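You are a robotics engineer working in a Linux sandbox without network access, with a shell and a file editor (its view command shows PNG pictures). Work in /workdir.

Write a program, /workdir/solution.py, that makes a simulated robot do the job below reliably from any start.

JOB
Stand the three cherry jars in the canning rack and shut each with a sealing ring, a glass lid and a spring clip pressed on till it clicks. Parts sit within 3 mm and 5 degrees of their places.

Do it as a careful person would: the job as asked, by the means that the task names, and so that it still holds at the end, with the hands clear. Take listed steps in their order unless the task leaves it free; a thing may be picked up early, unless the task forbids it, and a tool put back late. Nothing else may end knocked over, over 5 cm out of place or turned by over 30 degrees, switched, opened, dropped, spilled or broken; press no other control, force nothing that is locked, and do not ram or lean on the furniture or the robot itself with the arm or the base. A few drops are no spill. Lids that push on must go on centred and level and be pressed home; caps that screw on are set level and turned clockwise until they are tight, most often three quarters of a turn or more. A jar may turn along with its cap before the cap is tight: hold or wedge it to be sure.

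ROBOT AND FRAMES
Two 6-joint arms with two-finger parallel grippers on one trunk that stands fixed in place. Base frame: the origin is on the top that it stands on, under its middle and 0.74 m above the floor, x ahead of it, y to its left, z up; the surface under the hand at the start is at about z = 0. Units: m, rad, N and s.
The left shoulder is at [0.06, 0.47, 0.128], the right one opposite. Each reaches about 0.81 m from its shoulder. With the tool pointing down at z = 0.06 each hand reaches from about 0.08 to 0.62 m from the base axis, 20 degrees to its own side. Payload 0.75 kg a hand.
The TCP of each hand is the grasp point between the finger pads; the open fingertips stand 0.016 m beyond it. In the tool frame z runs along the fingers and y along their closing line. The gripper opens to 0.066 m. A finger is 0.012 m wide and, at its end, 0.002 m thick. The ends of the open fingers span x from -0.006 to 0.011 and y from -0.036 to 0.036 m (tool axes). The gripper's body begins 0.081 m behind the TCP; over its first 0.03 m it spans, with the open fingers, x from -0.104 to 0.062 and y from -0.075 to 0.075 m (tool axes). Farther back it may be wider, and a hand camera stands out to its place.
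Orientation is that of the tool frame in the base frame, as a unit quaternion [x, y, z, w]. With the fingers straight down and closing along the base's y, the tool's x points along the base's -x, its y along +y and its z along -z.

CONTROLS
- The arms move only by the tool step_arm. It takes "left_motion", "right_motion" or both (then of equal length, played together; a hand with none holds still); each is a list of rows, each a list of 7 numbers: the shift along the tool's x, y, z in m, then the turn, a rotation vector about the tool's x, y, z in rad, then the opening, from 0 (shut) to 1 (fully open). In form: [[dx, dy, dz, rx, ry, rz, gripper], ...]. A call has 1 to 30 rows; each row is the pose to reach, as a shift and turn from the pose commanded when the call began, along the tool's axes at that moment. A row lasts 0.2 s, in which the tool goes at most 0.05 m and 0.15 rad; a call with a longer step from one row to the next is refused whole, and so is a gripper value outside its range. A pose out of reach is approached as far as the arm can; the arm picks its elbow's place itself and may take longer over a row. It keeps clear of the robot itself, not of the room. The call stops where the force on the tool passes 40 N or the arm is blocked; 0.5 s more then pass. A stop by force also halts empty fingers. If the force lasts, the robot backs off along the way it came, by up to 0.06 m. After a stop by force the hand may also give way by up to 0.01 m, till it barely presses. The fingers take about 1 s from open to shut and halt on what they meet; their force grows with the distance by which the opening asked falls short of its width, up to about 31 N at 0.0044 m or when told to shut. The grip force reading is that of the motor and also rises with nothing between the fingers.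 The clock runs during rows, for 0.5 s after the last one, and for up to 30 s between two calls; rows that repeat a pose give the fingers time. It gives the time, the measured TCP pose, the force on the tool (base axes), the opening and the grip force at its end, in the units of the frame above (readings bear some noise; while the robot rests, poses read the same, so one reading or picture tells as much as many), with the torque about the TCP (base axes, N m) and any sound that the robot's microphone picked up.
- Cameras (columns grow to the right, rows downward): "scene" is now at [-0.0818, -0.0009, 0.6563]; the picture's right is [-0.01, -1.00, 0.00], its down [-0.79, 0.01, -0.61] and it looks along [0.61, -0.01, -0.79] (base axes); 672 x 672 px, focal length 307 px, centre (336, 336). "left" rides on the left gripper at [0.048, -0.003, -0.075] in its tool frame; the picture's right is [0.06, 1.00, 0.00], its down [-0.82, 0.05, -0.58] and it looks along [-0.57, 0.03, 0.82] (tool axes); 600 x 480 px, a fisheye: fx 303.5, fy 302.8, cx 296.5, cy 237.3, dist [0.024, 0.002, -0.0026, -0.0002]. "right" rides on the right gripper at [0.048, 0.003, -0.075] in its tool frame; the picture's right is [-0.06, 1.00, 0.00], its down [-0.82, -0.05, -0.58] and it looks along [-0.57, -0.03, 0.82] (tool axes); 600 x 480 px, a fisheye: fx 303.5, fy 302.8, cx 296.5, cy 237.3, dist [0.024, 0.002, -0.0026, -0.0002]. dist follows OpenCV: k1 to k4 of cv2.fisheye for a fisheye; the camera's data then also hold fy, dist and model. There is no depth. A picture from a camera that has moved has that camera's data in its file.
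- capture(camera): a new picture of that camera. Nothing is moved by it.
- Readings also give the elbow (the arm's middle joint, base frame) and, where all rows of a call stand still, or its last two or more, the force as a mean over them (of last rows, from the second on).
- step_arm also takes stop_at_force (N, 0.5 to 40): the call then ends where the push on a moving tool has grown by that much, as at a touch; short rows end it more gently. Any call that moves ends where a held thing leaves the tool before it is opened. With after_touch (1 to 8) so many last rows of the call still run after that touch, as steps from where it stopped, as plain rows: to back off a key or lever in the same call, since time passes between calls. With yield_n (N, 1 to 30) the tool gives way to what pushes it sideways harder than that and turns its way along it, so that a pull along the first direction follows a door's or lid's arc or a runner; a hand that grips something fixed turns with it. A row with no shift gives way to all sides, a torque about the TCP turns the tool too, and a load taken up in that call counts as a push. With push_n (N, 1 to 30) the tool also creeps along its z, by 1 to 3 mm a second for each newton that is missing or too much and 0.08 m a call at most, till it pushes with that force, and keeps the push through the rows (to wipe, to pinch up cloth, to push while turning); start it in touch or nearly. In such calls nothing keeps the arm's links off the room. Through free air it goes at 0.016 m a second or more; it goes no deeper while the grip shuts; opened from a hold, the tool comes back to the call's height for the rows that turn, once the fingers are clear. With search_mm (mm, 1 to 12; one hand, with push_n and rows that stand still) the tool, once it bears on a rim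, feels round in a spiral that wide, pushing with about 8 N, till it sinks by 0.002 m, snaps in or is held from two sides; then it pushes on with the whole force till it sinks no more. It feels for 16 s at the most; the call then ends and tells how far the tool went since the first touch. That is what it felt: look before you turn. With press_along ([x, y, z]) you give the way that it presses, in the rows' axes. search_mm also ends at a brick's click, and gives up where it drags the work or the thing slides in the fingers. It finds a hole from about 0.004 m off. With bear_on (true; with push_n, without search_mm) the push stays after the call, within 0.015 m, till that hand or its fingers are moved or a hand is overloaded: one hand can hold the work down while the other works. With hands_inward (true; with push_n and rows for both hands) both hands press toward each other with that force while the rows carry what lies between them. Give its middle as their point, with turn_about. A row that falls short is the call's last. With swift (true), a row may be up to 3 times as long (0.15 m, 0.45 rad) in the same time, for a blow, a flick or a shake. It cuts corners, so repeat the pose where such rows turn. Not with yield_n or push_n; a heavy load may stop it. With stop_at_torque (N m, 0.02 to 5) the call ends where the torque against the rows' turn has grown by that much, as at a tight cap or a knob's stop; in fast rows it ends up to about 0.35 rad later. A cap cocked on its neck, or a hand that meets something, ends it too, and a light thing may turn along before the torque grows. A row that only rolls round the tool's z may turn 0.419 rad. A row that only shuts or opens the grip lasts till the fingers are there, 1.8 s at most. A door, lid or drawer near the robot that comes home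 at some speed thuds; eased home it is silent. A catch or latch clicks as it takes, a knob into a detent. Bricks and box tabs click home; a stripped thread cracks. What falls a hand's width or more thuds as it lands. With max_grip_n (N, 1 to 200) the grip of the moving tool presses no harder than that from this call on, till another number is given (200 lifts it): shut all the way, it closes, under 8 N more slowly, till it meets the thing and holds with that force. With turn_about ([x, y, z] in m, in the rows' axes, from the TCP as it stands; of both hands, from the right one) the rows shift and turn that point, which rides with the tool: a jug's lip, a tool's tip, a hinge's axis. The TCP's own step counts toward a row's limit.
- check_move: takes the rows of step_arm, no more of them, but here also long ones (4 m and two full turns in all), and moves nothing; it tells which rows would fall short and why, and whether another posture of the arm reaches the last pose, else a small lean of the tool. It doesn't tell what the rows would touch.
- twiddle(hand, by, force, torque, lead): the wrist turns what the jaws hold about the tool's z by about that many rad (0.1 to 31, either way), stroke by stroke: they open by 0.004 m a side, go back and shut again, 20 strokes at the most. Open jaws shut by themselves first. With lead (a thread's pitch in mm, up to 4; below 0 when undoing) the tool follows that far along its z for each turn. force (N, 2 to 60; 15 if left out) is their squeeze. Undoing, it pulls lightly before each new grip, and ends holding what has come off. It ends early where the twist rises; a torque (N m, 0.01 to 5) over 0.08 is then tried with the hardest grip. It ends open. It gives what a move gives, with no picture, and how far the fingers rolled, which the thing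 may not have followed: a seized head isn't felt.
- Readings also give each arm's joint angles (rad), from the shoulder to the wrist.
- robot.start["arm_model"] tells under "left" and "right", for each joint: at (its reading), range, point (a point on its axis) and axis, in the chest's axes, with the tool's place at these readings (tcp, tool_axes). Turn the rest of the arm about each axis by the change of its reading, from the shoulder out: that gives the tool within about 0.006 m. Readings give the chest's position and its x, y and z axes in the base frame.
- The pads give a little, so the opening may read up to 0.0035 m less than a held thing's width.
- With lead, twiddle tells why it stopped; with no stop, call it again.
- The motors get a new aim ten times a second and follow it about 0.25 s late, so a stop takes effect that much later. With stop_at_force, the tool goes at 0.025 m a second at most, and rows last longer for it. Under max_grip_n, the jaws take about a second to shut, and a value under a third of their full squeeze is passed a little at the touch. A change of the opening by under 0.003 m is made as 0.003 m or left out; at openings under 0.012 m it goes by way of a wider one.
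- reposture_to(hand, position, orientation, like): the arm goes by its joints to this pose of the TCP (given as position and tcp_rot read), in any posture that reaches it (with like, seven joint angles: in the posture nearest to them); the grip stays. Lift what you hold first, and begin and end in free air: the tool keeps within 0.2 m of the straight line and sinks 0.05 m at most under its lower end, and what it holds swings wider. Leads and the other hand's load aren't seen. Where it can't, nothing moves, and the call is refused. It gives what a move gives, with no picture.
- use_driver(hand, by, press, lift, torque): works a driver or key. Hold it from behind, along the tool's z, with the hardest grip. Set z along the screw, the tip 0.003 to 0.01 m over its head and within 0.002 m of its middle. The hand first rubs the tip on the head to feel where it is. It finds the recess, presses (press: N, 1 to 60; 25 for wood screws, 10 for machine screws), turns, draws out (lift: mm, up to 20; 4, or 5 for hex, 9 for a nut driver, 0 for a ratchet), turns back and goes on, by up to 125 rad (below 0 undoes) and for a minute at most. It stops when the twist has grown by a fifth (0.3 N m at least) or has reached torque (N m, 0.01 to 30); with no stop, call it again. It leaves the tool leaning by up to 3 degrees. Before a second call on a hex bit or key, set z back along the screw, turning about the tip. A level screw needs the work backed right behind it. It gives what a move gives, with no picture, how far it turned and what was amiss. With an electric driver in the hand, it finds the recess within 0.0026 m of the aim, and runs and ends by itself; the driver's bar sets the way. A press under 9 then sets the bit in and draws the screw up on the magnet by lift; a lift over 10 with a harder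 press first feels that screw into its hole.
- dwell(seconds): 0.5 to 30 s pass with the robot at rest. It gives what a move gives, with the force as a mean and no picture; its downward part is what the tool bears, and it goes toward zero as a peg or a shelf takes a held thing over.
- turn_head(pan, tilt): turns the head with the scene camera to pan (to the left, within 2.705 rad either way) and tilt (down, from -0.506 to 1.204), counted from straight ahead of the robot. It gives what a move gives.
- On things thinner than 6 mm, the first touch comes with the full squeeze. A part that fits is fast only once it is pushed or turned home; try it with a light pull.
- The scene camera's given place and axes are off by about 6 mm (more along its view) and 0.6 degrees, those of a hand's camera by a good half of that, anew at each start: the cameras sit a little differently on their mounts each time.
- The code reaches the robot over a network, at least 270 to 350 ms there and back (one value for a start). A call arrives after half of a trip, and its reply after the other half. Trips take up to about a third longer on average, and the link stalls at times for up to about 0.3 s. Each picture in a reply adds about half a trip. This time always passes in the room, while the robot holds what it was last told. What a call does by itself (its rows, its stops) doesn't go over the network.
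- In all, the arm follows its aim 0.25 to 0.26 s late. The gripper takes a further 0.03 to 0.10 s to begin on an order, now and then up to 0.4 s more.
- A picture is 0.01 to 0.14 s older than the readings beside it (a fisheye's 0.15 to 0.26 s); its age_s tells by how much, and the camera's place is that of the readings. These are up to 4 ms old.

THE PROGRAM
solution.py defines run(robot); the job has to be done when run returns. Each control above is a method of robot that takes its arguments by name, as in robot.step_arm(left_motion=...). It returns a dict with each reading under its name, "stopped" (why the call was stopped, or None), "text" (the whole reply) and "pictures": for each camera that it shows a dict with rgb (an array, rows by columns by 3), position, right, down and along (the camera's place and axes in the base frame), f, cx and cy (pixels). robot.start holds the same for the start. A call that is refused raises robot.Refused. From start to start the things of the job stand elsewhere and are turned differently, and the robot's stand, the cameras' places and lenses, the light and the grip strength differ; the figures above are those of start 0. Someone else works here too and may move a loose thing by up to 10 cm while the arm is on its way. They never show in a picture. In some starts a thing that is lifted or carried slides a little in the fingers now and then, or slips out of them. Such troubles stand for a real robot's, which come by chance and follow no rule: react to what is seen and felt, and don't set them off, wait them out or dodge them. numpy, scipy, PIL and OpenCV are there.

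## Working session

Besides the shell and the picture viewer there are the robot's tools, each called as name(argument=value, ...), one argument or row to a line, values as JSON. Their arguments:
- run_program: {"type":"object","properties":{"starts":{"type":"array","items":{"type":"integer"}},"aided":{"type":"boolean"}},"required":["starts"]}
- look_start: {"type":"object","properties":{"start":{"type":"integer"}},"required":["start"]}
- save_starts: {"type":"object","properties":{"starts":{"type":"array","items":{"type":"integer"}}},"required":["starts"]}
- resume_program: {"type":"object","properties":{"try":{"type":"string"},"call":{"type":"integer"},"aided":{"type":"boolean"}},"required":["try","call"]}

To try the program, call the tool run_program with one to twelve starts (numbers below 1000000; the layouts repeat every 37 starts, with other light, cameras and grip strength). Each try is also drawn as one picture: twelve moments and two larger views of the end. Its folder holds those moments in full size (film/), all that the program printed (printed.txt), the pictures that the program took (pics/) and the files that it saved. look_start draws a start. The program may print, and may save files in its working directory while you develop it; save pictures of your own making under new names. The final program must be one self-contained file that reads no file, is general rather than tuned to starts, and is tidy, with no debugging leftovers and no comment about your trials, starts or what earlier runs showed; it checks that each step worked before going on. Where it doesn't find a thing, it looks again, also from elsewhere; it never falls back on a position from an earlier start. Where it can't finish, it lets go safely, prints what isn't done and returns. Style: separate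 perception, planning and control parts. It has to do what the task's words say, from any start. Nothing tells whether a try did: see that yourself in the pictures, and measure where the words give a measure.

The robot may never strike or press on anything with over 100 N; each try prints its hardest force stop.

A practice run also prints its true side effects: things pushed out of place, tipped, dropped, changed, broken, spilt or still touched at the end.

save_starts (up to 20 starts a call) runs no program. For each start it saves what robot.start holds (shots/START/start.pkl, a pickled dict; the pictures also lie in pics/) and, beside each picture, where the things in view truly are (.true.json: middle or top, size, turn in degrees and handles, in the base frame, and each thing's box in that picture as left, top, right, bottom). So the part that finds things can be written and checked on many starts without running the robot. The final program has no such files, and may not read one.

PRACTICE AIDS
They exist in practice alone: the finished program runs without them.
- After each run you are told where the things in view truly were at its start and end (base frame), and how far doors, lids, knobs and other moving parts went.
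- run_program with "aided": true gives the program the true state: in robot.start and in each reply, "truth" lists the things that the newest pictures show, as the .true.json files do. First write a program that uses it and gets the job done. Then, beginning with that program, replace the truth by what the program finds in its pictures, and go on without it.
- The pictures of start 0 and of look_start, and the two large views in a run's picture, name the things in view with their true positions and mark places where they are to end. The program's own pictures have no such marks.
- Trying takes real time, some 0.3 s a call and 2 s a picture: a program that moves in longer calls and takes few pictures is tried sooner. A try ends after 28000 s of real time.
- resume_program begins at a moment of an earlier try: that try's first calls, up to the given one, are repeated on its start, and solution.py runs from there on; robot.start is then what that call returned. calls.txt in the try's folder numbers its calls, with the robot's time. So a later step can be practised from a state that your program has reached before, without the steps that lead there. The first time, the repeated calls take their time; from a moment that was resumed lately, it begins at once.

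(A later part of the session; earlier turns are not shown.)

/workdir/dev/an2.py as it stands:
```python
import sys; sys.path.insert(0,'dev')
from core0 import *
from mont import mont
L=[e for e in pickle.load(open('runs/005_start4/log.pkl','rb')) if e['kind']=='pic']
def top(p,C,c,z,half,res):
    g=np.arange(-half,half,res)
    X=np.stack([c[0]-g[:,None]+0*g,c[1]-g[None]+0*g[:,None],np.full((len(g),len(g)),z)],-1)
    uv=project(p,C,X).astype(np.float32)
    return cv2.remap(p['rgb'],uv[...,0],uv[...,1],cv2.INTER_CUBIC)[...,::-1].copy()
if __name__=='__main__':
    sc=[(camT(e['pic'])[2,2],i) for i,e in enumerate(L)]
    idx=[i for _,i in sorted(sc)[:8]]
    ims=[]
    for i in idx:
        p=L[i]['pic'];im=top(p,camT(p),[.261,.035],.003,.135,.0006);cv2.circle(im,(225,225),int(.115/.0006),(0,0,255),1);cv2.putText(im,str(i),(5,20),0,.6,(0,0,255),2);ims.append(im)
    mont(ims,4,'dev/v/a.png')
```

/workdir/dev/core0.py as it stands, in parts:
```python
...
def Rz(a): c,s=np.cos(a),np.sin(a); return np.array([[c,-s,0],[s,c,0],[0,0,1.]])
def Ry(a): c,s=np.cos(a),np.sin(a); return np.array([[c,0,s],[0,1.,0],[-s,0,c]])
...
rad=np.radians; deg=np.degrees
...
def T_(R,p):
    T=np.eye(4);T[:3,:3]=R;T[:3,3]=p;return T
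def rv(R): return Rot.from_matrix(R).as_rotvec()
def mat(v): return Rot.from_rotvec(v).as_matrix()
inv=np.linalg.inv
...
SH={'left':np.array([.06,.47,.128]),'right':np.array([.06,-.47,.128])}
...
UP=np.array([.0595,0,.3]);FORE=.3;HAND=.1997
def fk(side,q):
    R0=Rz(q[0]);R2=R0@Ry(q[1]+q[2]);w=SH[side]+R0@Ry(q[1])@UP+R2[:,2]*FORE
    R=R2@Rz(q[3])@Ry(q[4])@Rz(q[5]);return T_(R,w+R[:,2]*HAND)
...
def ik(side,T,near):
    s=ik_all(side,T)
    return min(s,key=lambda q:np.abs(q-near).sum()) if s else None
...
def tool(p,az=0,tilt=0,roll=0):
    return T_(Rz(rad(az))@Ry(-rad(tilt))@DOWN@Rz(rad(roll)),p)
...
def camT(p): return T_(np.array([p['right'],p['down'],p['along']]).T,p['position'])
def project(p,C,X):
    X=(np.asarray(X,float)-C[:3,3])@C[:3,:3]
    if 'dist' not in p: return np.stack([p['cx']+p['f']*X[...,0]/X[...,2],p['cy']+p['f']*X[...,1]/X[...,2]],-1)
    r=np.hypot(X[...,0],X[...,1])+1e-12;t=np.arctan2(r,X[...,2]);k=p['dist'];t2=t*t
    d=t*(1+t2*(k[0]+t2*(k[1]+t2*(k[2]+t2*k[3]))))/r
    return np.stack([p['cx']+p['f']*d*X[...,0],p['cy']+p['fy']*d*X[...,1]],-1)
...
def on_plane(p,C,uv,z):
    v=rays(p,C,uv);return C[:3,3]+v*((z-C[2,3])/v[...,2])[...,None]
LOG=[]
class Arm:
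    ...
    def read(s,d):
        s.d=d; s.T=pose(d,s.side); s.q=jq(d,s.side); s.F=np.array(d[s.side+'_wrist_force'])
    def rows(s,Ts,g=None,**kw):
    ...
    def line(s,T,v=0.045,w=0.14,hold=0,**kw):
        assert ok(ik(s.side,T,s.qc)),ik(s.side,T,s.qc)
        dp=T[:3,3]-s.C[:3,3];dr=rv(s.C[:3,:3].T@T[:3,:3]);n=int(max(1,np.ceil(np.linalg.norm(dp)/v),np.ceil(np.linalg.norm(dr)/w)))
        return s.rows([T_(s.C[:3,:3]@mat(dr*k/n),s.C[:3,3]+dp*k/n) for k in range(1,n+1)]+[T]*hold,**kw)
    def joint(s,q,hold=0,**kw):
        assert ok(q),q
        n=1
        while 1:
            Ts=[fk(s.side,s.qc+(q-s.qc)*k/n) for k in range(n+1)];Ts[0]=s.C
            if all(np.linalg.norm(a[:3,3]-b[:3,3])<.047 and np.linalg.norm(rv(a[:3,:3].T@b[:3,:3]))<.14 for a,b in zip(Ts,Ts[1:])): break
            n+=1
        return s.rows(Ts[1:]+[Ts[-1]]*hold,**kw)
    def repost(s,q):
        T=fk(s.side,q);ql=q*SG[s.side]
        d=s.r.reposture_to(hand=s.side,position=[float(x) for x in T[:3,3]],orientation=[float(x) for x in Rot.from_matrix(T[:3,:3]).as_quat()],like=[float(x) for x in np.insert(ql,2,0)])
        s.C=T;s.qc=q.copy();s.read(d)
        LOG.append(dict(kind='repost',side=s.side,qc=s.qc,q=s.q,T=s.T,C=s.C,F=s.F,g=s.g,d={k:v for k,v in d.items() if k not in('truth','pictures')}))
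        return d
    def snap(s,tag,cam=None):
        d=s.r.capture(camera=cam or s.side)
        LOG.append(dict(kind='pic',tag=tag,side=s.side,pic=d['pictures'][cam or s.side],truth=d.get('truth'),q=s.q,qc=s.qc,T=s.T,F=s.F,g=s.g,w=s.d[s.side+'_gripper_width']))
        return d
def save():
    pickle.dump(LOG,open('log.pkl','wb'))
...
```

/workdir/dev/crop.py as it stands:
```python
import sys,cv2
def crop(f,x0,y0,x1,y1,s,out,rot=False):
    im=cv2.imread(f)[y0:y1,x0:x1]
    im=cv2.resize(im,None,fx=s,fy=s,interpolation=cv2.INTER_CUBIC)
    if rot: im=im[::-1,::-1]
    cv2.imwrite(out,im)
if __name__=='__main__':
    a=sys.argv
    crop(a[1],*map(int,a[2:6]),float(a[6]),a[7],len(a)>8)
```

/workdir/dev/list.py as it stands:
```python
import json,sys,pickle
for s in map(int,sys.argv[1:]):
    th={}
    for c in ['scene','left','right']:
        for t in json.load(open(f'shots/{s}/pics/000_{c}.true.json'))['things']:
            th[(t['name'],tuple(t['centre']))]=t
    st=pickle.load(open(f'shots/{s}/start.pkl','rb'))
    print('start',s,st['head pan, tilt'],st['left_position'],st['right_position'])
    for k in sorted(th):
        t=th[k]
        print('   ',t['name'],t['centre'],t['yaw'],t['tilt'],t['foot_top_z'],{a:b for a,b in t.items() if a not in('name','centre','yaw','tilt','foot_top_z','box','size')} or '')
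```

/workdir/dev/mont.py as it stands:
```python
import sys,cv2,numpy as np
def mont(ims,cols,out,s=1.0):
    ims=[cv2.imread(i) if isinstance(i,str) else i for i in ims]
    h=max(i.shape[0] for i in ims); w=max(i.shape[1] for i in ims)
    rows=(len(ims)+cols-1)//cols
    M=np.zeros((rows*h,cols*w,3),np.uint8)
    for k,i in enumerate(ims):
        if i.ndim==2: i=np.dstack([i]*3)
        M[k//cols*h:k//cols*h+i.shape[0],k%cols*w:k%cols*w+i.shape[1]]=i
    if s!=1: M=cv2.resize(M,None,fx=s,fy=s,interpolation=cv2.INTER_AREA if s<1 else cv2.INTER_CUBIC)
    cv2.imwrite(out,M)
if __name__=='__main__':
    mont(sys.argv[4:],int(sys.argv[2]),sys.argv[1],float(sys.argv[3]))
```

View /workdir/dev/v/a.png

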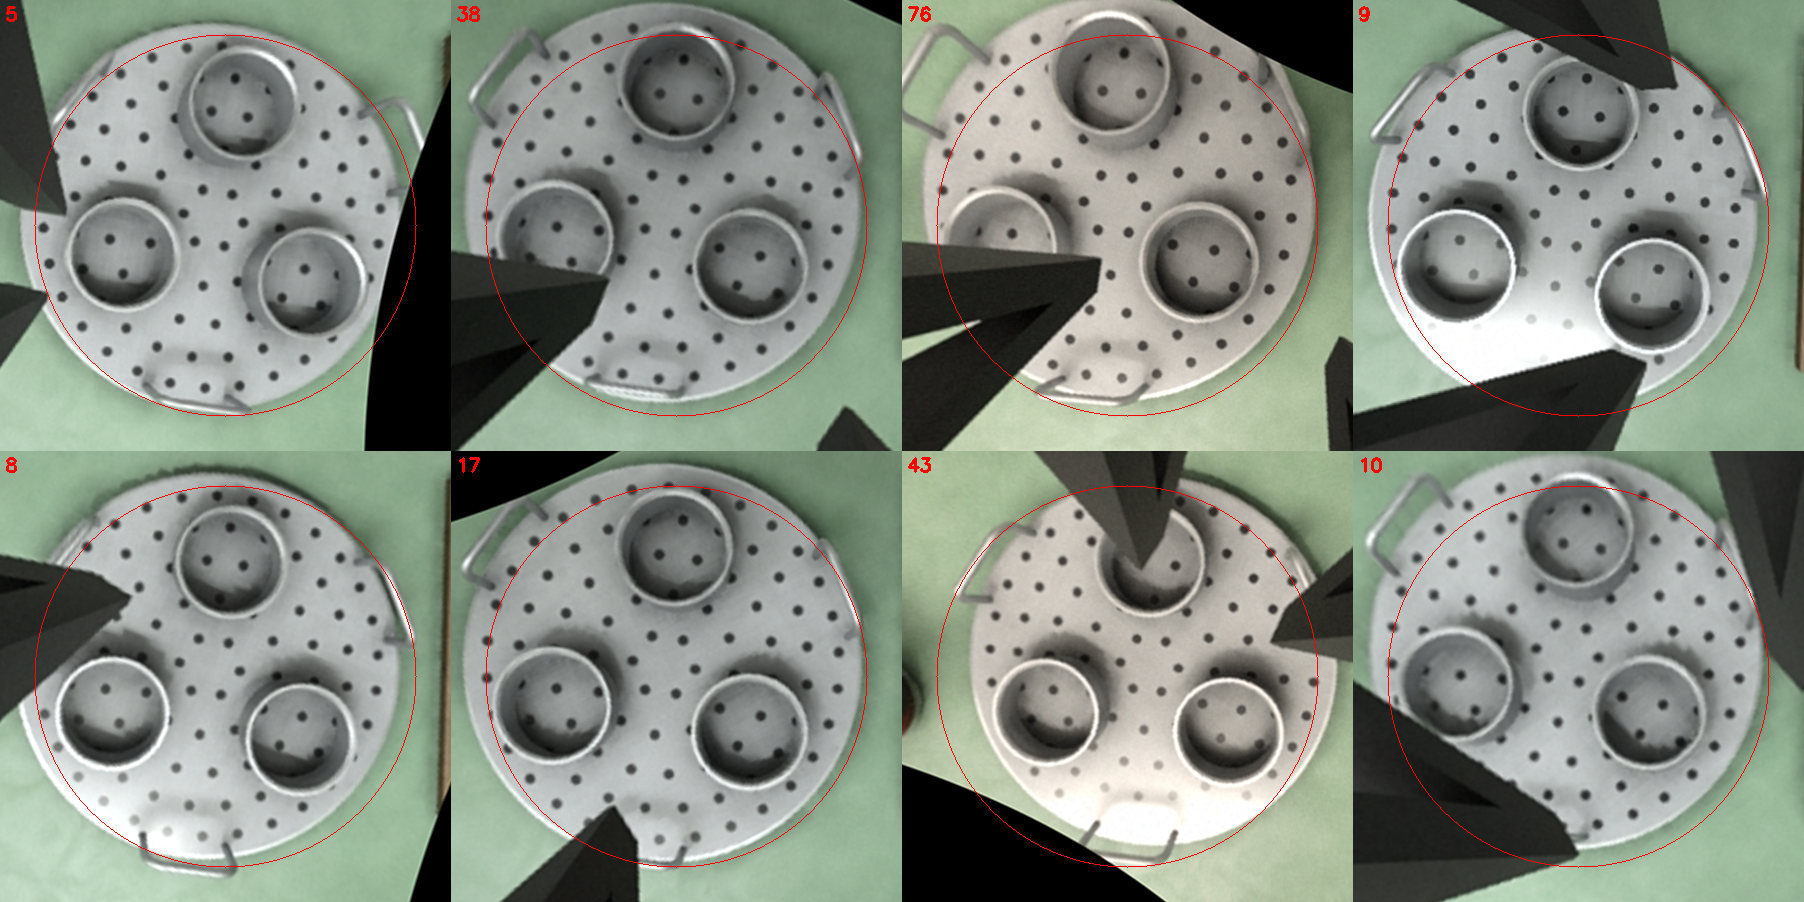

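```bash
cd /workdir; cat > dev/an3.py <<'E'
import sys; sys.path.insert(0,'dev')
from an2 import *
from scipy import ndimage as ndi
from scipy.optimize import least_squares
from scipy.spatial import cKDTree
def holes(p,C,c,z,res=.0006,half=.15):
    im=top(p,C,c,z,half,res);g=np.log(cv2.cvtColor(im,cv2.COLOR_BGR2GRAY).astype(np.float32)+8)
    g=cv2.GaussianBlur(g,(0,0),.0012/res)
    k=int(.0053/res)
    ring=np.min([np.roll(g,(int(round(k*np.cos(a))),int(round(k*np.sin(a)))),(0,1)) for a in np.arange(12)*np.pi/6],0)
    dog=cv2.GaussianBlur(g,(0,0),.003/res)-cv2.GaussianBlur(g,(0,0),.001/res)
    m=(dog==ndi.maximum_filter(dog,7))&(ring-g>.12)
    out=[]
    for i,j in zip(*np.nonzero(m)):
        if min(i,j)<10 or max(i,j)>len(g)-11: continue
        di=.5*(dog[i-1,j]-dog[i+1,j])/(dog[i-1,j]-2*dog[i,j]+dog[i+1,j]);dj=.5*(dog[i,j-1]-dog[i,j+1])/(dog[i,j-1]-2*dog[i,j]+dog[i,j+1])
        out.append([c[0]+half-(i+di)*res,c[1]+half-(j+dj)*res,z])
    return np.array(out).reshape(-1,3)
if __name__=='__main__':
    p=L[17]['pic'];H=holes(p,camT(p),[.261,.035],.003)[:,:2]
    c=np.array([.261-(665-676)*0,0])
    # centre search: sharpest radial histogram
    best=None
    for dx in np.arange(-.02,.02,.0005):
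        for dy in np.arange(-.02,.02,.0005):
            r=np.linalg.norm(H-[.261+dx,.035+dy],axis=1);s=np.exp(-((r[:,None]-r)/.001)**2).sum()
            if best is None or s>best[0]: best=(s,dx,dy)
    print(best);d=H-[.261+best[1],.035+best[2]];r=np.linalg.norm(d,axis=1);a=deg(np.arctan2(d[:,1],d[:,0]))+97
    o=np.argsort(r);gr=np.split(o,np.nonzero(np.diff(r[o])>.004)[0]+1)
    for g in gr: print(round(r[g].mean()*1e3,1),round(r[g].std()*1e3,1),np.round(np.sort(a[g]%360),0))
E
python3 dev/an3.py
```

```text
(np.float64(1181.0819013313355), np.float64(0.007500000000000024), np.float64(0.008000000000000024))
18.8 0.6 [ 57. 119. 181. 242. 300. 357.]
42.3 0.4 [  0.  28.  58.  89. 120. 149. 180. 210. 241. 270. 298. 329.]
66.0 0.4 [  1.  19.  39.  58.  79.  99. 139. 159. 200. 220. 241. 260. 280. 319. 339.]
86.7 0.7 [ 14.  29.  44.  59.  74.  89. 103. 119. 134. 149. 164. 180. 195. 224. 240. 255. 270. 285. 300. 315. 329. 343. 359.]
105.9 0.5 [ 11.  23.  35.  47.  59.  71.  83.  95. 107. 119. 131. 143. 155. 167. 180. 192. 216. 228. 240. 276. 288. 300. 312. 323. 335. 347. 359.]
112.9 0.2 [163. 283.]
```

```bash
cd /workdir; cat > dev/an4.py <<'E'
import sys; sys.path.insert(0,'dev')
from an3 import *
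RAD=np.array([.16,.36,.56,.74,.9])*.115
def pattern(R=RAD):
    return np.array([[r*np.cos(a),r*np.sin(a),0] for k,r in enumerate(R) for a in np.arange(6*k+6)*2*np.pi/(6*k+6)])
RING=np.concatenate([[k]*(6*k+6) for k in range(5)])
def pnp(p,c,yaw,z=.003):
    C=camT(p);P=pattern()@Rz(yaw).T+[c[0],c[1],z]
    H=holes(p,C,c,z)
    if len(H)<12: return None
    uv=project(p,C,H);tr=cKDTree(P[:,:2])
    best=[]
    g=np.arange(-.03,.0301,.002);D=np.stack(np.meshgrid(g,g),-1).reshape(-1,1,2)
    for a in np.arange(-.12,.121,.02):
        for s in (.92,.96,1,1.04,1.08):
            Q=s*(H[:,:2]-c)@Rz(a)[:2,:2].T+c
            d,_=tr.query(Q+D,distance_upper_bound=.005);sc=np.exp(-(d/.002)**2).sum(1);k=sc.argmax();best.append((sc[k],Q+D[k]))
    Q=max(best,key=lambda b:b[0])[1];d,j=tr.query(Q);m=d<.004
    for it in range(4):
        f=lambda x:(project(p,T_(mat(x[3:])@C[:3,:3],C[:3,3]+x[:3]),P[j[m]])-uv[m]).ravel()
        r=least_squares(f,np.zeros(6),loss='soft_l1',f_scale=.4);x=r.x;C=T_(mat(x[3:])@C[:3,:3],C[:3,3]+x[:3])
        rms=np.sqrt(np.mean(r.fun**2))
        d,j=tr.query(on_plane(p,C,uv,z)[:,:2]);m=d<(.003 if it<2 else .001)
    return dict(C=C,uv=uv[m],j=j[m],rms=rms,n=len(H))
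if __name__=='__main__':
    out=[]
    for i,e in enumerate(L):
        r=pnp(e['pic'],np.array([.261,.035]),rad(-97))
        e['r']=r
        if r and i%6==0:
            C0=camT(e['pic']);print(i,e['side'],len(r['j']),r['n'],round(r['rms'],2),np.round((r['C']-C0)[:3,3]*1e3,1),np.round(deg(rv(r['C'][:3,:3]@C0[:3,:3].T)),2))
    pickle.dump(L,open('dev/cal4.pkl','wb'))
    rr=[[] for k in range(5)]
    for e in L:
        r=e['r']
        if r and len(r['j'])>25:
            X=on_plane(e['pic'],r['C'],r['uv'],.003)[:,:2]-[.261,.035]
            for x,j in zip(X,r['j']): rr[RING[j]].append(np.linalg.norm(x))
    print([(np.median(a)*1e3,np.std(a)*1e3) for a in rr],RAD*1e3)
E
time python3 dev/an4.py
```

```text
0 left 56 60 0.17 [-6.7 -0.2  0.4] [-1.18  1.51  1.22]
6 left 49 57 0.16 [-7.5  3.5 -3.8] [-1.19  1.46  1.31]
12 left 56 65 0.22 [-0.3 -1.1 -3.4] [-1.32  0.96  1.22]
18 left 64 70 0.15 [-3.1  3.8 -3.6] [-1.65  0.45  1.66]
24 left 34 39 0.15 [-5.2 -3.1 -0.7] [-1.02  1.57  0.97]
30 left 60 76 0.19 [-3.6  0.4 -0.9] [-1.67  0.85  1.01]
36 left 38 44 0.2 [-8.4  0.1 -5.5] [-0.82  1.54  1.33]
42 right 41 56 0.21 [-2.  -6.  -0.5] [ 1.88  3.38 -1.33]
48 right 45 51 0.21 [ 3.4 -7.2 -0.6] [ 2.65  3.35 -2.13]
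54 right 53 60 0.24 [-1.9 -4.2 -1.7] [ 2.04  3.36 -1.61]
60 right 46 49 0.11 [-6.7 -9.3 -1.1] [ 1.28  3.88 -1.99]
66 right 65 71 0.15 [-4.1 -7.7 -1.9] [ 1.18  3.99 -2.13]
72 right 48 59 0.18 [-4.2 -5.3 -1.2] [ 1.49  3.82 -2.64]
78 right 55 62 0.22 [ 0.4 -0.4  3.2] [ 2.1   3.78 -2.03]
[(np.float64(18.33932822526077), np.float64(0.14350193319149415)), (np.float64(41.41481888527961), np.float64(0.16032529008025742)), (np.float64(64.46590211063322), np.float64(0.13694228437426464)), (np.float64(85.1461650633435), np.float64(0.1840921942584179)), (np.float64(103.43975125523038), np.float64(0.17107532198818517))] [ 18.4  41.4  64.4  85.1 103.5]
real	1m17.563s
user	1m16.954s
sys	0m1.123s
```

```bash
cd /workdir; cat > dev/an5.py <<'E'
import sys; sys.path.insert(0,'dev')
from core0 import *
from scipy.optimize import least_squares
L=pickle.load(open('dev/cal4.pkl','rb'))
def axes(side,q):
    R0=Rz(q[0]);R1=R0@Ry(q[1]);R2=R0@Ry(q[1]+q[2]);e=SH[side]+R1@UP;w=e+R2[:,2]*FORE;R3=R2@Rz(q[3]);R4=R3@Ry(q[4])
    return np.array([SH[side],SH[side],e,e,w,w]),np.array([[0,0,1],R0[:,1],R0[:,1],R2[:,2],R3[:,1],R4[:,2]])
def grav(side,q):
    P,A=axes(side,q);T=fk(side,q);w=P[4];e=P[2]
    ms=[(1,.8,(P[1]+e)/2),(2,.3,e+(w-e)*.35),(3,.45,e+(w-e)*.75),(5,.75,T[:3,3]-T[:3,2]*.12)]
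    tau=np.zeros(6)
    for k,m,c in ms:
        for j in range(k+1): tau[j]+=A[j]@np.cross(c-P[j],[0,0,-9.81*m])
    return tau
if __name__=='__main__':
  for side in ['left','right']:
    E=[e for e in L if e['side']==side and e['r'] and len(e['r']['j'])>25 and e['r']['rms']<.4]
    M=[inv(e['T'])@camT(e['pic']) for e in E]
    M0=T_(Rot.from_matrix([m[:3,:3] for m in M]).mean().as_matrix(),np.mean([m[:3,3] for m in M],0))
    print(side,len(E),'mount',M0[:3,3],rv(M0[:3,:3]),np.std([m[:3,3] for m in M],0)*1e3)
    for e in E:
        C=camT(e['pic']);U,_,V=np.linalg.svd(C[:3,:3]);C[:3,:3]=U@V
        e['qq']=ik(side,C@inv(M0),e['q']);e['tau']=grav(side,e['q']);e['err']=e['qc']-e['qq']
    def fit(use):
        def f(x):
            r=[]
            W=T_(mat(x[12:15]*[use>3,use>3,1]),x[15:18])
            for e in E:
                q=e['qq']+x[:6]
                if use>0: q=q+x[18:24]*e['tau']
                if use>1: q=q+x[24:30]*e['err']
                if use>2: q=q+x[30:36]*np.tanh(e['tau']/.03)
                C=W@fk(side,q)@M0@T_(mat(x[6:9]),x[9:12]);D=inv(C)@e['r']['C']
                r+=list(D[:3,3]+np.cross(rv(D[:3,:3]),[0,0,.15]))+list(rv(D[:3,:3])*.1)
            return np.r_[r,x[12:15]*.1,x[15:18]*.5,x*1e-3,x[6:9]*.02,x[9:12]*.02]
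        r=least_squares(f,np.zeros(36));x=r.x;res=r.fun[:6*len(E)].reshape(-1,6)
        print(use,'rms mm',res[:,:3].std(0)*1e3,'deg',deg(res[:,3:].std(0)*10));print('  off',deg(x[:6]),'cam',deg(x[6:9]),x[9:12]*1e3,'W',deg(x[12:15]),x[15:18]*1e3)
        if use: print('  grav',deg(x[18:24]),'err',x[24:30],'bl',deg(x[30:36]))
    for u in range(5): fit(u)
E
time python3 dev/an5.py | sed 's/  */ /g'
```

```text
left 40 mount [ 0.048 -0.0029 -0.0753] [-0.4902 -0.4614 1.4604] [0.3015 0.2563 0.1803]
0 rms mm [0.7884 0.8584 0.958 ] deg [0.1386 0.1478 0.1406]
 off [ 0.1165 -0.0698 0.011 -1.5004 -0.7639 -0.5296] cam [ 0.0169 -0.0012 -0.0087] [ 1.8714 -1.4521 -3.0029] W [-0. 0. 0.5856] [-0.885 -0.1385 -4.8639]
1 rms mm [0.777 0.839 0.942] deg [0.1673 0.1553 0.1207]
 off [ 0.1136 -0.2903 0.5587 -1.4704 -0.7694 -0.5584] cam [ 0.0399 0.0007 -0.0074] [ 1.8515 -1.9129 -2.2394] W [-0. -0. 0.5637] [-0.875 -0.3288 -4.2852]
 grav [ 0. 0.0201 -0.1402 0.4818 0.7792 0. ] err [0. 0. 0. 0. 0. 0.] bl [0. 0. 0. 0. 0. 0.]
2 rms mm [0.7474 0.7836 0.9406] deg [0.1559 0.1567 0.1428]
 off [ 0.1365 -0.3056 0.6182 -1.4872 -0.7807 -0.5456] cam [ 0.0465 0.0029 -0.0059] [ 1.8797 -1.9377 -2.1359] W [0. 0. 0.556] [-0.8735 -0.4122 -4.1584]
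 grav [ 0. 0.0259 -0.1384 0.6752 0.8085 -0. ] err [0.2162 0.0469 0.0597 0.2064 0.0742 0.1499] bl [0. 0. 0. 0. 0. 0.]
3 rms mm [0.7506 0.7802 0.9407] deg [0.1559 0.1564 0.1425]
 off [ 0.1368 -0.1496 0.3146 -1.487 -0.7794 -0.5435] cam [ 0.0453 0.0039 -0.0052] [ 1.8837 -1.9376 -2.1324] W [-0. 0. 0.5575] [-0.8747 -0.4041 -4.1489]
 grav [-0. 0.0255 -0.1425 0.7381 0.736 0. ] err [0.2187 0.0472 0.0601 0.204 0.0766 0.1548] bl [ 0. -0.1496 0.3146 -0.0164 0.0111 0. ]
4 rms mm [0.7639 0.7638 0.8218] deg [0.1044 0.1502 0.1209]
 off [ 0.1301 -0.0316 0.5138 -1.414 -0.6658 -0.5083] cam [ 0.0044 0.0075 -0.0026] [ 1.8813 -1.8754 -2.4194] W [-0.5054 0.0646 0.5692] [-1.0844 -2.0394 -1.3312]
 grav [-0. 0.0398 -0.2651 0.8792 0.8741 0. ] err [0.174 0.0408 0.0586 0.1936 0.0855 0.0889] bl [-0. -0.0316 0.5138 -0.0187 -0.007 0. ]
right 38 mount [ 0.0479 0.0031 -0.0736] [-0.4693 -0.498 1.5759] [0.516 0.4836 0.2534]
0 rms mm [0.8722 1.1387 1.1928] deg [0.2985 0.2784 0.1768]
 off [-0.82 -0.2387 -0.4181 3.7076 -0.1751 0.814 ] cam [0.2507 0.0717 0.0451] [ 2.3753 1.0193 -0.9766] W [0. 0. 0.1385] [ 1.085 -6.7559 -2.4347]
1 rms mm [0.8704 1.1427 1.1729] deg [0.306 0.2722 0.1669]
 off [-0.835 -0.3461 -1.3054 3.707 -0.165 0.8072] cam [0.2559 0.0615 0.0379] [ 2.3718 0.622 -0.3869] W [ 0. -0. 0.1512] [ 1.0847 -6.5965 -1.8346]
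 grav [ 0. 0.0077 0.2687 0.5369 -0.1799 0. ] err [0. 0. 0. 0. 0. 0.] bl [0. 0. 0. 0. 0. 0.]
2 rms mm [0.8196 1.1545 1.1433] deg [0.3048 0.272 0.1639]
 off [-0.8241 -0.3634 -1.8278 3.7115 -0.0898 0.8153] cam [0.2513 0.0478 0.0284] [ 2.3229 0.6098 -0.3968] W [0. 0. 0.1503] [ 1.106 -6.7721 -2.0218]
 grav [-0. 0.0158 0.3945 0.72 -0.2271 -0. ] err [ 0.11 -0.0134 0.0249 0.1384 -0.1014 0.0551] bl [0. 0. 0. 0. 0. 0.]
3 rms mm [0.7984 1.1397 1.1435] deg [0.302 0.279 0.1742]
 off [-0.8279 -0.1977 -0.8476 3.7083 -0.0848 0.8173] cam [0.2564 0.0365 0.0206] [ 2.2934 0.5959 -0.3919] W [0. 0. 0.1554] [ 1.1041 -6.6942 -2.1079]
 grav [-0. 0.0177 0.3599 0.3015 0.0935 -0. ] err [ 0.1089 -0.0119 0.0265 0.169 -0.114 0.0818] bl [ 0. -0.1977 -0.8476 0.1018 -0.0485 0. ]
4 rms mm [0.7467 0.8526 0.8258] deg [0.1012 0.1315 0.0823]
 off [-0.6215 -0.1015 0.2011 3.41 0.0816 0.6698] cam [ 0.2615 -0.0804 -0.0632] [ 2.6659 0.9595 -0.6905] W [ 0.5219 0.6288 -0.1302] [ 0.3691 -4.4047 1.0313]
 grav [-0. 0.0207 -0.2617 -0.0706 0.21 0. ] err [-0. 0.0231 0.0669 -0.0001 -0.0745 -0.0336] bl [ 0. -0.1015 0.2011 0.0666 -0.0424 0. ]
real	0m16.389s
user	0m17.165s
sys	0m0.148s
```

```bash
cd /workdir; cat > dev/an6.py <<'E'
import sys; sys.path.insert(0,'dev')
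from an5 import *
def fkx(side,q,dl,dr):
    # dl: 4x3 link offsets, dr: 5x3 axis tilts
    R0=Rz(q[0]);R1=R0@mat(dr[0])@Ry(q[1]);R2=R1@mat(dr[1])@Ry(q[2]);w=SH[side]+R0@dl[0]+R1@(UP+dl[1])+R2@([0,0,FORE]+dl[2])
    R4=R2@mat(dr[2])@Rz(q[3])@mat(dr[3])@Ry(q[4]);R=R4@mat(dr[4])@Rz(q[5]);return T_(R,w+R4@dl[3]+R[:,2]*HAND)
blocks=dict(off=(6,.03),camr=(3,.006),camt=(3,.003),Wr=(3,.01),Wt=(3,.004),grav=(6,.01),err=(6,.3),gain=(6,.01),dl=(12,.002),dr=(15,.005),s1=(12,.005),s2=(12,.005),bl=(6,.01),sg=(6,.01))
for side in ['left','right']:
    E=[e for e in L if e['side']==side and e['r'] and len(e['r']['j'])>25 and e['r']['rms']<.4]
    M=[inv(e['T'])@camT(e['pic']) for e in E]
    M0=T_(Rot.from_matrix([m[:3,:3] for m in M]).mean().as_matrix(),np.mean([m[:3,3] for m in M],0))
    for e in E:
        C=camT(e['pic']);U,_,V=np.linalg.svd(C[:3,:3]);C[:3,:3]=U@V
        e['qq']=ik(side,C@inv(M0),e['q']);e['tau']=grav(side,e['q']);e['err']=e['qc']-e['qq']
    print('dq',np.std([e['qq']-e['q'] for e in E],0)*1e3)
    sig=np.concatenate([[s]*n for n,s in blocks.values()]);names=np.concatenate([[k]*n for k,(n,s) in blocks.items()])
    def f(x):
        b={k:x[names==k] for k in blocks};r=[];W=T_(mat(b['Wr']),SH[side]+b['Wt'])@T_(np.eye(3),-SH[side])
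        for e in E:
            q=e['qq'];q=q+b['off']+b['grav']*e['tau']+b['err']*e['err']+b['gain']*q+b['s1'][:6]*np.sin(q)+b['s1'][6:]*np.cos(q)+b['s2'][:6]*np.sin(2*q)+b['s2'][6:]*np.cos(2*q)+b['bl']*np.tanh(e['tau']/.03)+b['sg']*np.tanh(e['err']/.002)
            C=W@fkx(side,q,b['dl'].reshape(4,3),b['dr'].reshape(5,3))@M0@T_(mat(b['camr']),b['camt']);D=inv(C)@e['r']['C']
            r+=list(D[:3,3]+np.cross(rv(D[:3,:3]),[0,0,.25]))+list(rv(D[:3,:3])*.25)
        return np.array(r)
    x0=np.zeros(len(sig));r0=f(x0);J=np.array([(f(x0+1e-5*np.eye(len(sig))[k])-r0)/1e-5 for k in range(len(sig))]).T
    def fit(use,show=False):
        m=np.isin(names,use);x=np.zeros(len(sig));s=.0004
        for it in range(3):
            r=f(x);H=J[:,m].T@J[:,m]/s**2+np.diag(sig[m]**-2.);x[m]-=np.linalg.solve(H,J[:,m].T@r/s**2+x[m]/sig[m]**2)
        r=f(x).reshape(-1,6);ev=(r**2).sum()/s**2+((x/sig)**2).sum()+np.linalg.slogdet(H)[1]+2*np.log(sig[m]).sum()
        print(side,use[5:],'ev %.0f'%ev,np.round(r[:,:3].std(0)*1e3,2),np.round(deg(r[:,3:].std(0)*4),2))
        if show:
            for k in use: print('   ',k,np.round(x[names==k]*1e3,1))
    base=['off','camr','camt','Wr','Wt']
    fit(base,True)
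    for k in list(blocks)[5:]: fit(base+[k])
    fit(list(blocks),True)
E
time python3 dev/an6.py | sed 's/  */ /g'
```

```text
dq [0.8941 1.1057 1.724 1.4206 1.4983 1.4639]
left [] ev 791 [0.91 0.85 0.87] [0.08 0.09 0.06]
 off [ 13.2 -3.3 -5.2 -25.7 -7.7 -5.8]
 camr [-0.8 0.3 -0.5]
 camt [ 1.9 -1.2 -3.6]
 Wr [0.2 3.7 1.5]
 Wt [-6.8 -0.1 -7.4]
left ['grav'] ev 787 [0.91 0.82 0.85] [0.07 0.09 0.06]
left ['err'] ev 800 [0.89 0.77 0.88] [0.08 0.09 0.07]
left ['gain'] ev 418 [0.41 0.37 0.42] [0.08 0.11 0.08]
left ['dl'] ev 297 [0.21 0.23 0.24] [0.08 0.09 0.05]
left ['dr'] ev 740 [0.84 0.77 0.85] [0.07 0.09 0.05]
left ['s1'] ev 428 [0.37 0.34 0.4 ] [0.09 0.11 0.08]
left ['s2'] ev 536 [0.53 0.48 0.58] [0.09 0.12 0.08]
left ['bl'] ev 801 [0.91 0.85 0.86] [0.08 0.09 0.06]
left ['sg'] ev 827 [0.9 0.83 0.86] [0.08 0.09 0.06]
left ['grav', 'err', 'gain', 'dl', 'dr', 's1', 's2', 'bl', 'sg'] ev 450 [0.22 0.18 0.19] [0.07 0.08 0.05]
 off [ 11.5 -4.1 -8. -23.2 -9.1 -5.8]
 camr [-0.9 0.3 -0.5]
 camt [ 1.8 -2.9 -0. ]
 Wr [2.5 5. 1.3]
 Wt [-9.3 5.9 -4.9]
 grav [ 0. -0.1 -0.4 -4.5 4.5 0. ]
 err [ 27.5 5.6 -18.8 -19. -16.7 78.4]
 gain [ 1.2 -0.1 3. -4. 3.3 0.2]
 dl [ 1.2 0.1 -1.2 0.8 0.1 3.9 0.4 0.1 3.9 0.8 0.2 0.7]
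 dr [-1.4 -0.1 0.3 -0.4 -0.2 1. -3. -1. -0.6 1.5 -0.3 -0.6 -0.1 -0.3 -0.2]
 s1 [-0. 0.3 -1.2 -0.4 0. -0.1 0.5 -0.6 -0.9 -0. -0.8 -0.3]
 s2 [ 0.1 2.3 -0.4 2.2 -0.2 0.1 -0.3 -1.7 -1.3 0.5 0.2 0.2]
 bl [ 0. -0.5 -0.9 -0.2 -0.1 0. ]
 sg [-0.1 -0.2 0. 0.1 -0. -0.4]
dq [0.9841 1.5645 2.4092 0.8015 1.5883 1.2496]
right [] ev 731 [0.8 0.91 0.83] [0.08 0.09 0.06]
 off [-10.7 -5.5 -12.2 59.8 1.3 12.9]
 camr [ 4.5 -1.2 -0.9]
 camt [ 2.8 0.9 -0.7]
 Wr [ 2.3 12.4 -1.2]
 Wt [ 1.1 -6.5 -3.2]
right ['grav'] ev 731 [0.78 0.86 0.85] [0.08 0.09 0.06]
right ['err'] ev 716 [0.76 0.87 0.79] [0.08 0.1 0.06]
right ['gain'] ev 361 [0.3 0.29 0.31] [0.09 0.12 0.07]
right ['dl'] ev 278 [0.19 0.2 0.19] [0.08 0.08 0.05]
right ['dr'] ev 724 [0.79 0.86 0.84] [0.09 0.08 0.06]
right ['s1'] ev 384 [0.34 0.29 0.3 ] [0.09 0.12 0.07]
right ['s2'] ev 419 [0.43 0.34 0.38] [0.09 0.11 0.08]
right ['bl'] ev 745 [0.8 0.91 0.83] [0.08 0.09 0.06]
right ['sg'] ev 745 [0.8 0.86 0.79] [0.08 0.1 0.06]
right ['grav', 'err', 'gain', 'dl', 'dr', 's1', 's2', 'bl', 'sg'] ev 436 [0.21 0.17 0.19] [0.07 0.08 0.05]
 off [-14.9 -21.1 -16. 54. 0.8 11.3]
 camr [ 4. -1.3 -0.9]
 camt [ 2.5 -0.6 2.4]
 Wr [ 0.5 15. -1.7]
 Wt [ -1.1 -12. -3. ]
 grav [0. 2.2 0.1 0.4 1.4 0. ]
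 err [-41.9 1.7 -11.3 -46.8 -66. 17.9]
 gain [ 5. -1.2 3.9 1.7 4.1 0.4]
 dl [ 0.1 -0. -0.7 0.6 -0. 3.5 0.1 -0. 4. -0.6 0.2 1. ]
 dr [-0.1 -0.6 -0.4 1.8 -0.4 -0.2 0.5 -0.6 1.5 1. 0. 1.5 1. 0. 0.3]
 s1 [ 0.1 -0.5 0.3 0.3 0.3 -0.3 -1.1 -0.4 -1.1 1.1 -0.5 -0. ]
 s2 [ 1.1 -1.8 -0.2 0.1 1.2 0.1 0.9 0.7 0.3 -0. 0.4 -0.2]
 bl [ 0. -2.3 -1.8 -0.4 0. 0. ]
 sg [ 0.1 -0.1 0.1 -0. 0.4 -0.3]
real	0m5.050s
user	0m5.342s
sys	0m0.130s
```

```bash
cd /workdir; cat > dev/an7.py <<'E'
import sys; sys.path.insert(0,'dev')
from an5 import *
RAD=np.array([.16,.36,.56,.74,.9])*.115
def pattern(R=RAD):
    return np.array([[r*np.cos(a),r*np.sin(a),0] for k,r in enumerate(R) for a in np.arange(6*k+6)*2*np.pi/(6*k+6)])
blocks=dict(rad=(5,.002),rack=(4,.001),cen=(2,.001))
for s in 'lr': blocks.update({s+'off':(6,.03),s+'camr':(3,.006),s+'camt':(3,.003),s+'Wr':(3,.01),s+'Wt':(3,.004),s+'grav':(6,.01),s+'err':(6,.3),s+'f':(4,3.),s+'k':(2,.01),s+'bl':(6,.01),s+'sg':(6,.01)})
sig=np.concatenate([[s]*n for n,s in blocks.values()]);names=np.concatenate([[k]*n for k,(n,s) in blocks.items()])
E=[e for e in L if e['r'] and len(e['r']['j'])>25 and e['r']['rms']<.4]
M0={}
for side in ['left','right']:
    M=[inv(e['T'])@camT(e['pic']) for e in E if e['side']==side]
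    M0[side]=T_(Rot.from_matrix([m[:3,:3] for m in M]).mean().as_matrix(),np.mean([m[:3,3] for m in M],0))
for e in E:
    side=e['side'];C=camT(e['pic']);U,_,V=np.linalg.svd(C[:3,:3]);C[:3,:3]=U@V
    e['qq']=ik(side,C@inv(M0[side]),e['q']);e['tau']=grav(side,e['q']);e['err']=e['qc']-e['qq']
def f(x):
    B={k:x[names==k] for k in blocks};r=[]
    P=(pattern(RAD+B['rad'])+np.r_[B['cen'],0])@Rz(rad(-97)+B['rack'][3]*5).T+[.261,.035,.003]+B['rack'][:3]*[.3,.3,3]
    for e in E:
        side=e['side'];b={k[1:]:v for k,v in B.items() if k[0]==side[0]};W=T_(mat(b['Wr']),SH[side]+b['Wt'])@T_(np.eye(3),-SH[side])
        q=e['qq'];q=q+b['off']+b['grav']*e['tau']+b['err']*e['err']+b['bl']*np.tanh(e['tau']/.03)+b['sg']*np.tanh(e['err']/.002)
        C=W@fk(side,q)@M0[side]@T_(mat(b['camr']),b['camt']);p=dict(e['pic']);p['f']+=b['f'][0];p['fy']+=b['f'][1];p['cx']+=b['f'][2];p['cy']+=b['f'][3];p['dist']=p['dist']+np.r_[b['k'],0,0]
        r.append((project(p,C,P[e['r']['j']])-e['r']['uv']).ravel())
    return np.concatenate(r)
x0=np.zeros(len(sig));r0=f(x0);J=np.array([(f(x0+1e-3*sig[k]*np.eye(len(sig))[k])-r0)/(1e-3*sig[k]) for k in range(len(sig))]).T
def fit(use,show=False):
    u=['rad','rack']+[s+k for s in 'lr' for k in use]+[k for k in use if k=='cen']
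    m=np.isin(names,u);x=np.zeros(len(sig));s=1.
    for it in range(8):
        r=f(x);H=J[:,m].T@J[:,m]/s**2+np.diag(sig[m]**-2.);x[m]-=np.linalg.solve(H,J[:,m].T@r/s**2+x[m]/sig[m]**2)
    r=f(x);print(use,'rms',r.std())
    if show:
        for k in u: print('   ',k,np.round(x[names==k]*(1e3 if k[1:]!='f' else 1),2),end='')
        print('\n',(RAD+x[:5])*1e3)
base=['off','camr','camt']
fit(base,True)
for k in [['Wr'],['Wt'],['Wr','Wt'],['grav'],['err'],['f'],['k'],['bl'],['sg']]: fit(base+k,k in (['Wr','Wt'],['grav'],['f']))
fit(base+['Wr','Wt','grav','err','f','k','bl','sg'],True)
E
time python3 dev/an7.py | sed 's/  */ /g'
```

```text
['off', 'camr', 'camt'] rms 0.3839304983541838
 rad [-0.39 -0.78 -1.14 -1.54 -2.02] rack [14.24 2.84 1.9 -0.96] loff [ 10.98 5.95 -5.9 -26.22 -5.81 -6.6 ] lcamr [-0.77 0.45 -0.42] lcamt [ 1.71 -1.67 0.07] roff [-21.91 -2.62 -13.03 59.4 7.27 11.02] rcamr [ 3.27 -0.68 -0.43] rcamt [2.09 0.59 1.69]
 [ 18.009 40.6197 63.2607 83.5615 101.4827]
['off', 'camr', 'camt', 'Wr'] rms 0.3369770655080691
['off', 'camr', 'camt', 'Wt'] rms 0.29651965998853996
['off', 'camr', 'camt', 'Wr', 'Wt'] rms 0.23977016127266754
 rad [-0.36 -0.72 -1.04 -1.42 -1.88] rack [ 0.08 0.06 1.33 -0.63] loff [ 8.89 1.26 -6.07 -26.1 -6.43 -7.5 ] lcamr [-1.16 0.6 -0.33] lcamt [ 1.6 -1.99 0.25] lWr [-4. 1.38 0.99] lWt [-4. 0.77 -4.96] roff [-14.32 -5.98 -12.66 58.86 4.64 12.24] rcamr [ 3.69 -0.79 -0.49] rcamt [2.27 0.29 2.26] rWr [ 3.88 11.87 -1.61] rWt [-0.48 -3.9 -2.13]
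 [ 18.0387 40.6849 63.3575 83.683 101.6205]
['off', 'camr', 'camt', 'grav'] rms 0.34632794484378365
 rad [-0.39 -0.78 -1.13 -1.53 -2.01] rack [10.95 2.12 2.56 -1.03] loff [ 8.81 -4.33 -0.74 -26. -6.13 -7.4 ] lcamr [-0.68 0.37 -0.5 ] lcamt [ 1.71 -1.78 0.27] lgrav [ 0. 0.54 -0.53 2.37 -1.41 0. ] roff [-20.27 -12.27 -9.53 59.27 6.95 11.8 ] rcamr [3.25 0.48 0.49] rcamt [1.8 0.95 1.24] rgrav [ 0. 0.68 0.09 0.23 -6.16 0. ]
 [ 18.0106 40.6231 63.2662 83.571 101.4911]
['off', 'camr', 'camt', 'err'] rms 0.37810069095513305
['off', 'camr', 'camt', 'f'] rms 0.3822255128339409
 rad [-0.39 -0.78 -1.14 -1.54 -2.02] rack [14.13 2.78 1.9 -0.95] loff [ 10.92 5.98 -5.85 -26.23 -5.87 -5.9 ] lcamr [ 3.27 -0.66 -1.13] lcamt [ 1.63 -1.85 0.27] lf [-0.14 -0.13 -0.5 -1.37] roff [-21.85 -2.61 -12.95 59.39 7.27 10.38] rcamr [4.53 0.47 0.34] rcamt [2.13 0.54 2.11] rf [-0.29 -0.6 0.48 -0.47]
 [ 18.007 40.6157 63.2572 83.5581 101.48 ]
['off', 'camr', 'camt', 'k'] rms 0.38289234064547323
['off', 'camr', 'camt', 'bl'] rms 0.36678038891044096
['off', 'camr', 'camt', 'sg'] rms 0.37906481102068995
['off', 'camr', 'camt', 'Wr', 'Wt', 'grav', 'err', 'f', 'k', 'bl', 'sg'] rms 0.22519961385804774
 rad [-0.36 -0.71 -1.04 -1.42 -1.87] rack [ 0.08 0.06 1.29 -0.63] loff [ 8.85 0.48 -4.73 -26.01 -6.38 -7.04] lcamr [ 0.86 -0.27 -0.88] lcamt [ 1.49 -2.23 0.36] lWr [-2.89 2.21 0.99] lWt [-3.98 0.8 -4.88] lgrav [ 0. -0. -0.19 1.04 1.65 0. ] lerr [ -26.13 21.04 29.49 25.78 1.35 -176.3 ] lf [ 0.27 0.26 -0.43 -0.77] lk [-3.68 2.84] lbl [ 0. 0.05 -0.53 -0.11 -0.11 0. ] lsg [ 0.07 0.23 -0.02 -0.03 0.13 1.08] roff [-14.4 -1.85 -10.02 58.85 4.45 12.97] rcamr [ 3.67 -2.22 -1.44] rcamt [2.2 0.04 2.23] rWr [ 6.68 10.96 -1.6 ] rWt [-0.54 -4.09 -2. ] rgrav [ 0. -0.12 -0.57 4.26 2.65 0. ] rerr [ 3.79 4.67 -6.78 9.67 -9.28 52.37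] rf [ 0.6 0.63 -0.61 -0.04] rk [-2.81 0.61] rbl [ 0. -0.2 -1.11 -0.21 -0.29 0. ] rsg [ 0. -0.01 0.02 0.19 0.02 -0.33]
 [ 18.0358 40.6852 63.3574 83.6833 101.6259]
real	0m4.184s
user	0m5.880s
sys	0m0.376s
```

```bash
cd /workdir
cat dev/core0.py > solution.py; cat >> solution.py <<'E'
def look(A,eye,at,rolls=(0,180,90,-90)):
    eye=np.array(eye,float);at=np.array(at,float);v=(at-eye)/np.linalg.norm(at-eye)
def run(robot):
    L=Arm(robot,'left'); R=Arm(robot,'right')
    try:
      for A in (R,L): A.repost(ik(A.side,tool([.3,SH[A.side][1],.28]),A.q))
      A=L
      for T in (tool([.36,.05,.15],-55,15),tool([.2,.25,.15],-55,0)):
        A.joint(ik('left',T,A.qc))
        for k in range(3): A.read(robot.dwell(seconds=1.0)); print(A.q,A.T[:3,3])
        q0=A.qc.copy()
        for st,n,hold in ((.003,16,0),(-.003,24,0),(.003,16,0),(-.01,6,0),(.01,8,0)):
            for k in range(n): A.joint(A.qc+st*np.array([1,1,-1,1,1,1]))
        for st,n in ((-.1,20),(.1,20),(-.1,5),(.1,5),(-.1,10),(.1,10),(-.1,29),(.1,29)):
            q=A.qc.copy();A.rows([fk('left',q+st*k/n*np.array([1,.6,-1,1,1,1])) for k in range(1,n+1)])
            A.read(robot.dwell(seconds=1.0)); LOG[-1]['q2']=A.q
      # close-ups
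      L.joint(ik('left',tool([.3,.3,.25],-30,0),L.qc))
      L.joint(ik('left',tool([.2,.165,.16],-60,0),L.qc))
      L.joint(ik('left',tool([.161+.02,.165,.12],0,-20),L.qc));L.snap('jar')
      L.joint(ik('left',tool([.19,.2,.2],-60,0),L.qc))
      L.joint(ik('left',tool([.20,.20,.15],-130,30),L.qc))
      L.line(tool([.185,.19,.11],-130,40));L.snap('jar')
      L.line(tool([.185,.19,.085],-130,50));L.snap('jar')
      L.line(tool([.20,.20,.15],-130,30))
      L.joint(ik('left',tool([.33,.215,.15],0,0),L.qc))
      L.line(tool([.345,.215,.05],0,-25));L.snap('clip')
      L.line(tool([.33,.215,.15],0,0))
      L.line(tool([.3,.4,.25],0,0))
      R.joint(ik('right',tool([.4,-.15,.2],40,20),R.qc))
      R.line(tool([.52,-.11,.13],10,35));R.snap('leaf')
      R.line(tool([.52,-.09,.09],10,45));R.snap('leaf')
      R.line(tool([.50,-.02,.11],20,45));R.snap('leaf')
      R.line(tool([.4,-.15,.2],40,20))
      R.joint(ik('right',tool([.35,-.339,.12],20,0),R.qc))
      R.line(tool([.35,-.339,.055],0,-20));R.snap('ring')
      R.line(tool([.325,-.339,.04],0,35));R.snap('ring')
      R.line(tool([.3,-.339,.12],0,0))
      R.joint(ik('right',tool([.2,-.282,.12],50,0),R.qc))
      R.line(tool([.21,-.27,.045],50,-20));R.snap('lid')
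      R.line(tool([.19,-.292,.04],50,20));R.snap('lid')
      R.line(tool([.18,-.305,.03],50,42));R.snap('lid')
      R.line(tool([.2,-.282,.12],50,0))
    finally: save()
E
python3 - <<'E'
import re,pickle
src=open('/workdir/solution.py').read()
open('/workdir/dev/fake.py','w').write('''
import pickle,sys,numpy as np
from scipy.spatial.transform import Rotation as Rot
ns={};exec(open('/workdir/solution.py').read(),ns)
class F:
    def __init__(s,n):
        import json
        s.start=pickle.load(open(f'/workdir/shots/{n}/start.pkl','rb'));s.start['truth']=json.load(open(f'/workdir/shots/{n}/pics/000_scene.true.json'))['things']
    def __getattr__(s,k): return lambda **kw:s.start
ns['save']=lambda:0
ns['run'](F(int(sys.argv[1])))
print('dry ok')
''')
E
python3 dev/fake.py 0 | tail -3
```

```text
[-0.927  0.387  1.082 -0.     1.686 -0.92 ] [0.3385 0.0988 0.2137]
[-0.927  0.387  1.082 -0.     1.686 -0.92 ] [0.3385 0.0988 0.2137]
dry ok
```

run_program(
  starts=[0],
)

```text
start 0: the program ran to its end; ended at 322 s after 220 calls; force stops 0; side effects: none; picture: runs/006_start0/film.png
truly, at the start (base frame, m): canning rack middle [0.379, 0.043, 0.023], turned -82.0 degrees; open cherry jar middle [0.161, 0.165, 0.042], turned 170.0 degrees; sealing ring middle [0.348, -0.159, 0.022], turned -89.0 degrees; glass lid middle [0.198, -0.282, 0.01], turned 170.0 degrees; open cherry jar middle [0.147, 0.328, 0.042], turned 149.0 degrees; sealing ring middle [0.35, -0.249, 0.022], turned -89.0 degrees; glass lid middle [0.216, -0.439, 0.01], turned -70.0 degrees; open cherry jar middle [0.295, 0.379, 0.042], turned -119.0 degrees; sealing ring middle [0.352, -0.339, 0.022], turned -89.0 degrees; glass lid middle [0.561, -0.272, 0.01], turned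 -164.0 degrees; spring clip middle [0.401, 0.525, 0.007], turned 107.0 degrees; spring clip middle [0.323, 0.215, 0.012], turned 167.0 degrees; spring clip middle [0.318, 0.49, 0.011], turned -45.0 degrees; ring board middle [0.395, -0.247, 0.011], turned -89.0 degrees; clip board middle [0.388, 0.345, 0.019], turned -90.0 degrees; leaflet middle [0.652, 0.021, 0.133], turned -94.0 degrees
truly, at the end (base frame, m): canning rack middle [0.379, 0.043, 0.023], turned -82.0 degrees; open cherry jar middle [0.161, 0.165, 0.042], turned 170.0 degrees; sealing ring middle [0.348, -0.159, 0.022], turned -89.0 degrees; glass lid middle [0.198, -0.282, 0.01], turned 170.0 degrees; open cherry jar middle [0.147, 0.328, 0.042], turned 149.0 degrees; sealing ring middle [0.35, -0.249, 0.022], turned -89.0 degrees; glass lid middle [0.216, -0.439, 0.01], turned -70.0 degrees; open cherry jar middle [0.295, 0.379, 0.042], turned -119.0 degrees; sealing ring middle [0.352, -0.339, 0.022], turned -89.0 degrees; glass lid middle [0.561, -0.272, 0.01], turned -164.0 degrees; spring clip middle [0.401, 0.525, 0.007], turned 107.0 degrees; spring clip middle [0.323, 0.215, 0.012], turned 167.0 degrees; spring clip middle [0.318, 0.49, 0.011], turned -45.0 degrees; ring board middle [0.395, -0.247, 0.011], turned -89.0 degrees; clip board middle [0.388, 0.345, 0.019], turned -90.0 degrees; canning pot middle [0.628, 0.51, 0.085], turned -90.0 degrees
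[-0.949  0.386  1.337 -0.003  1.182  0.012] [0.3575 0.0534 0.1442]
[-0.949  0.386  1.335 -0.003  1.18   0.012] [0.3576 0.0533 0.1442]
[-0.949  0.387  1.335 -0.003  1.18   0.012] [0.3577 0.0533 0.1441]
[-1.002 -0.264  2.131 -0.     1.29  -0.042] [0.2018 0.2484 0.1456]
[-1.002 -0.264  2.133 -0.     1.29  -0.042] [0.2015 0.2486 0.1455]
[-1.002 -0.265  2.133 -0.     1.29  -0.042] [0.2014 0.2487 0.1455]
```

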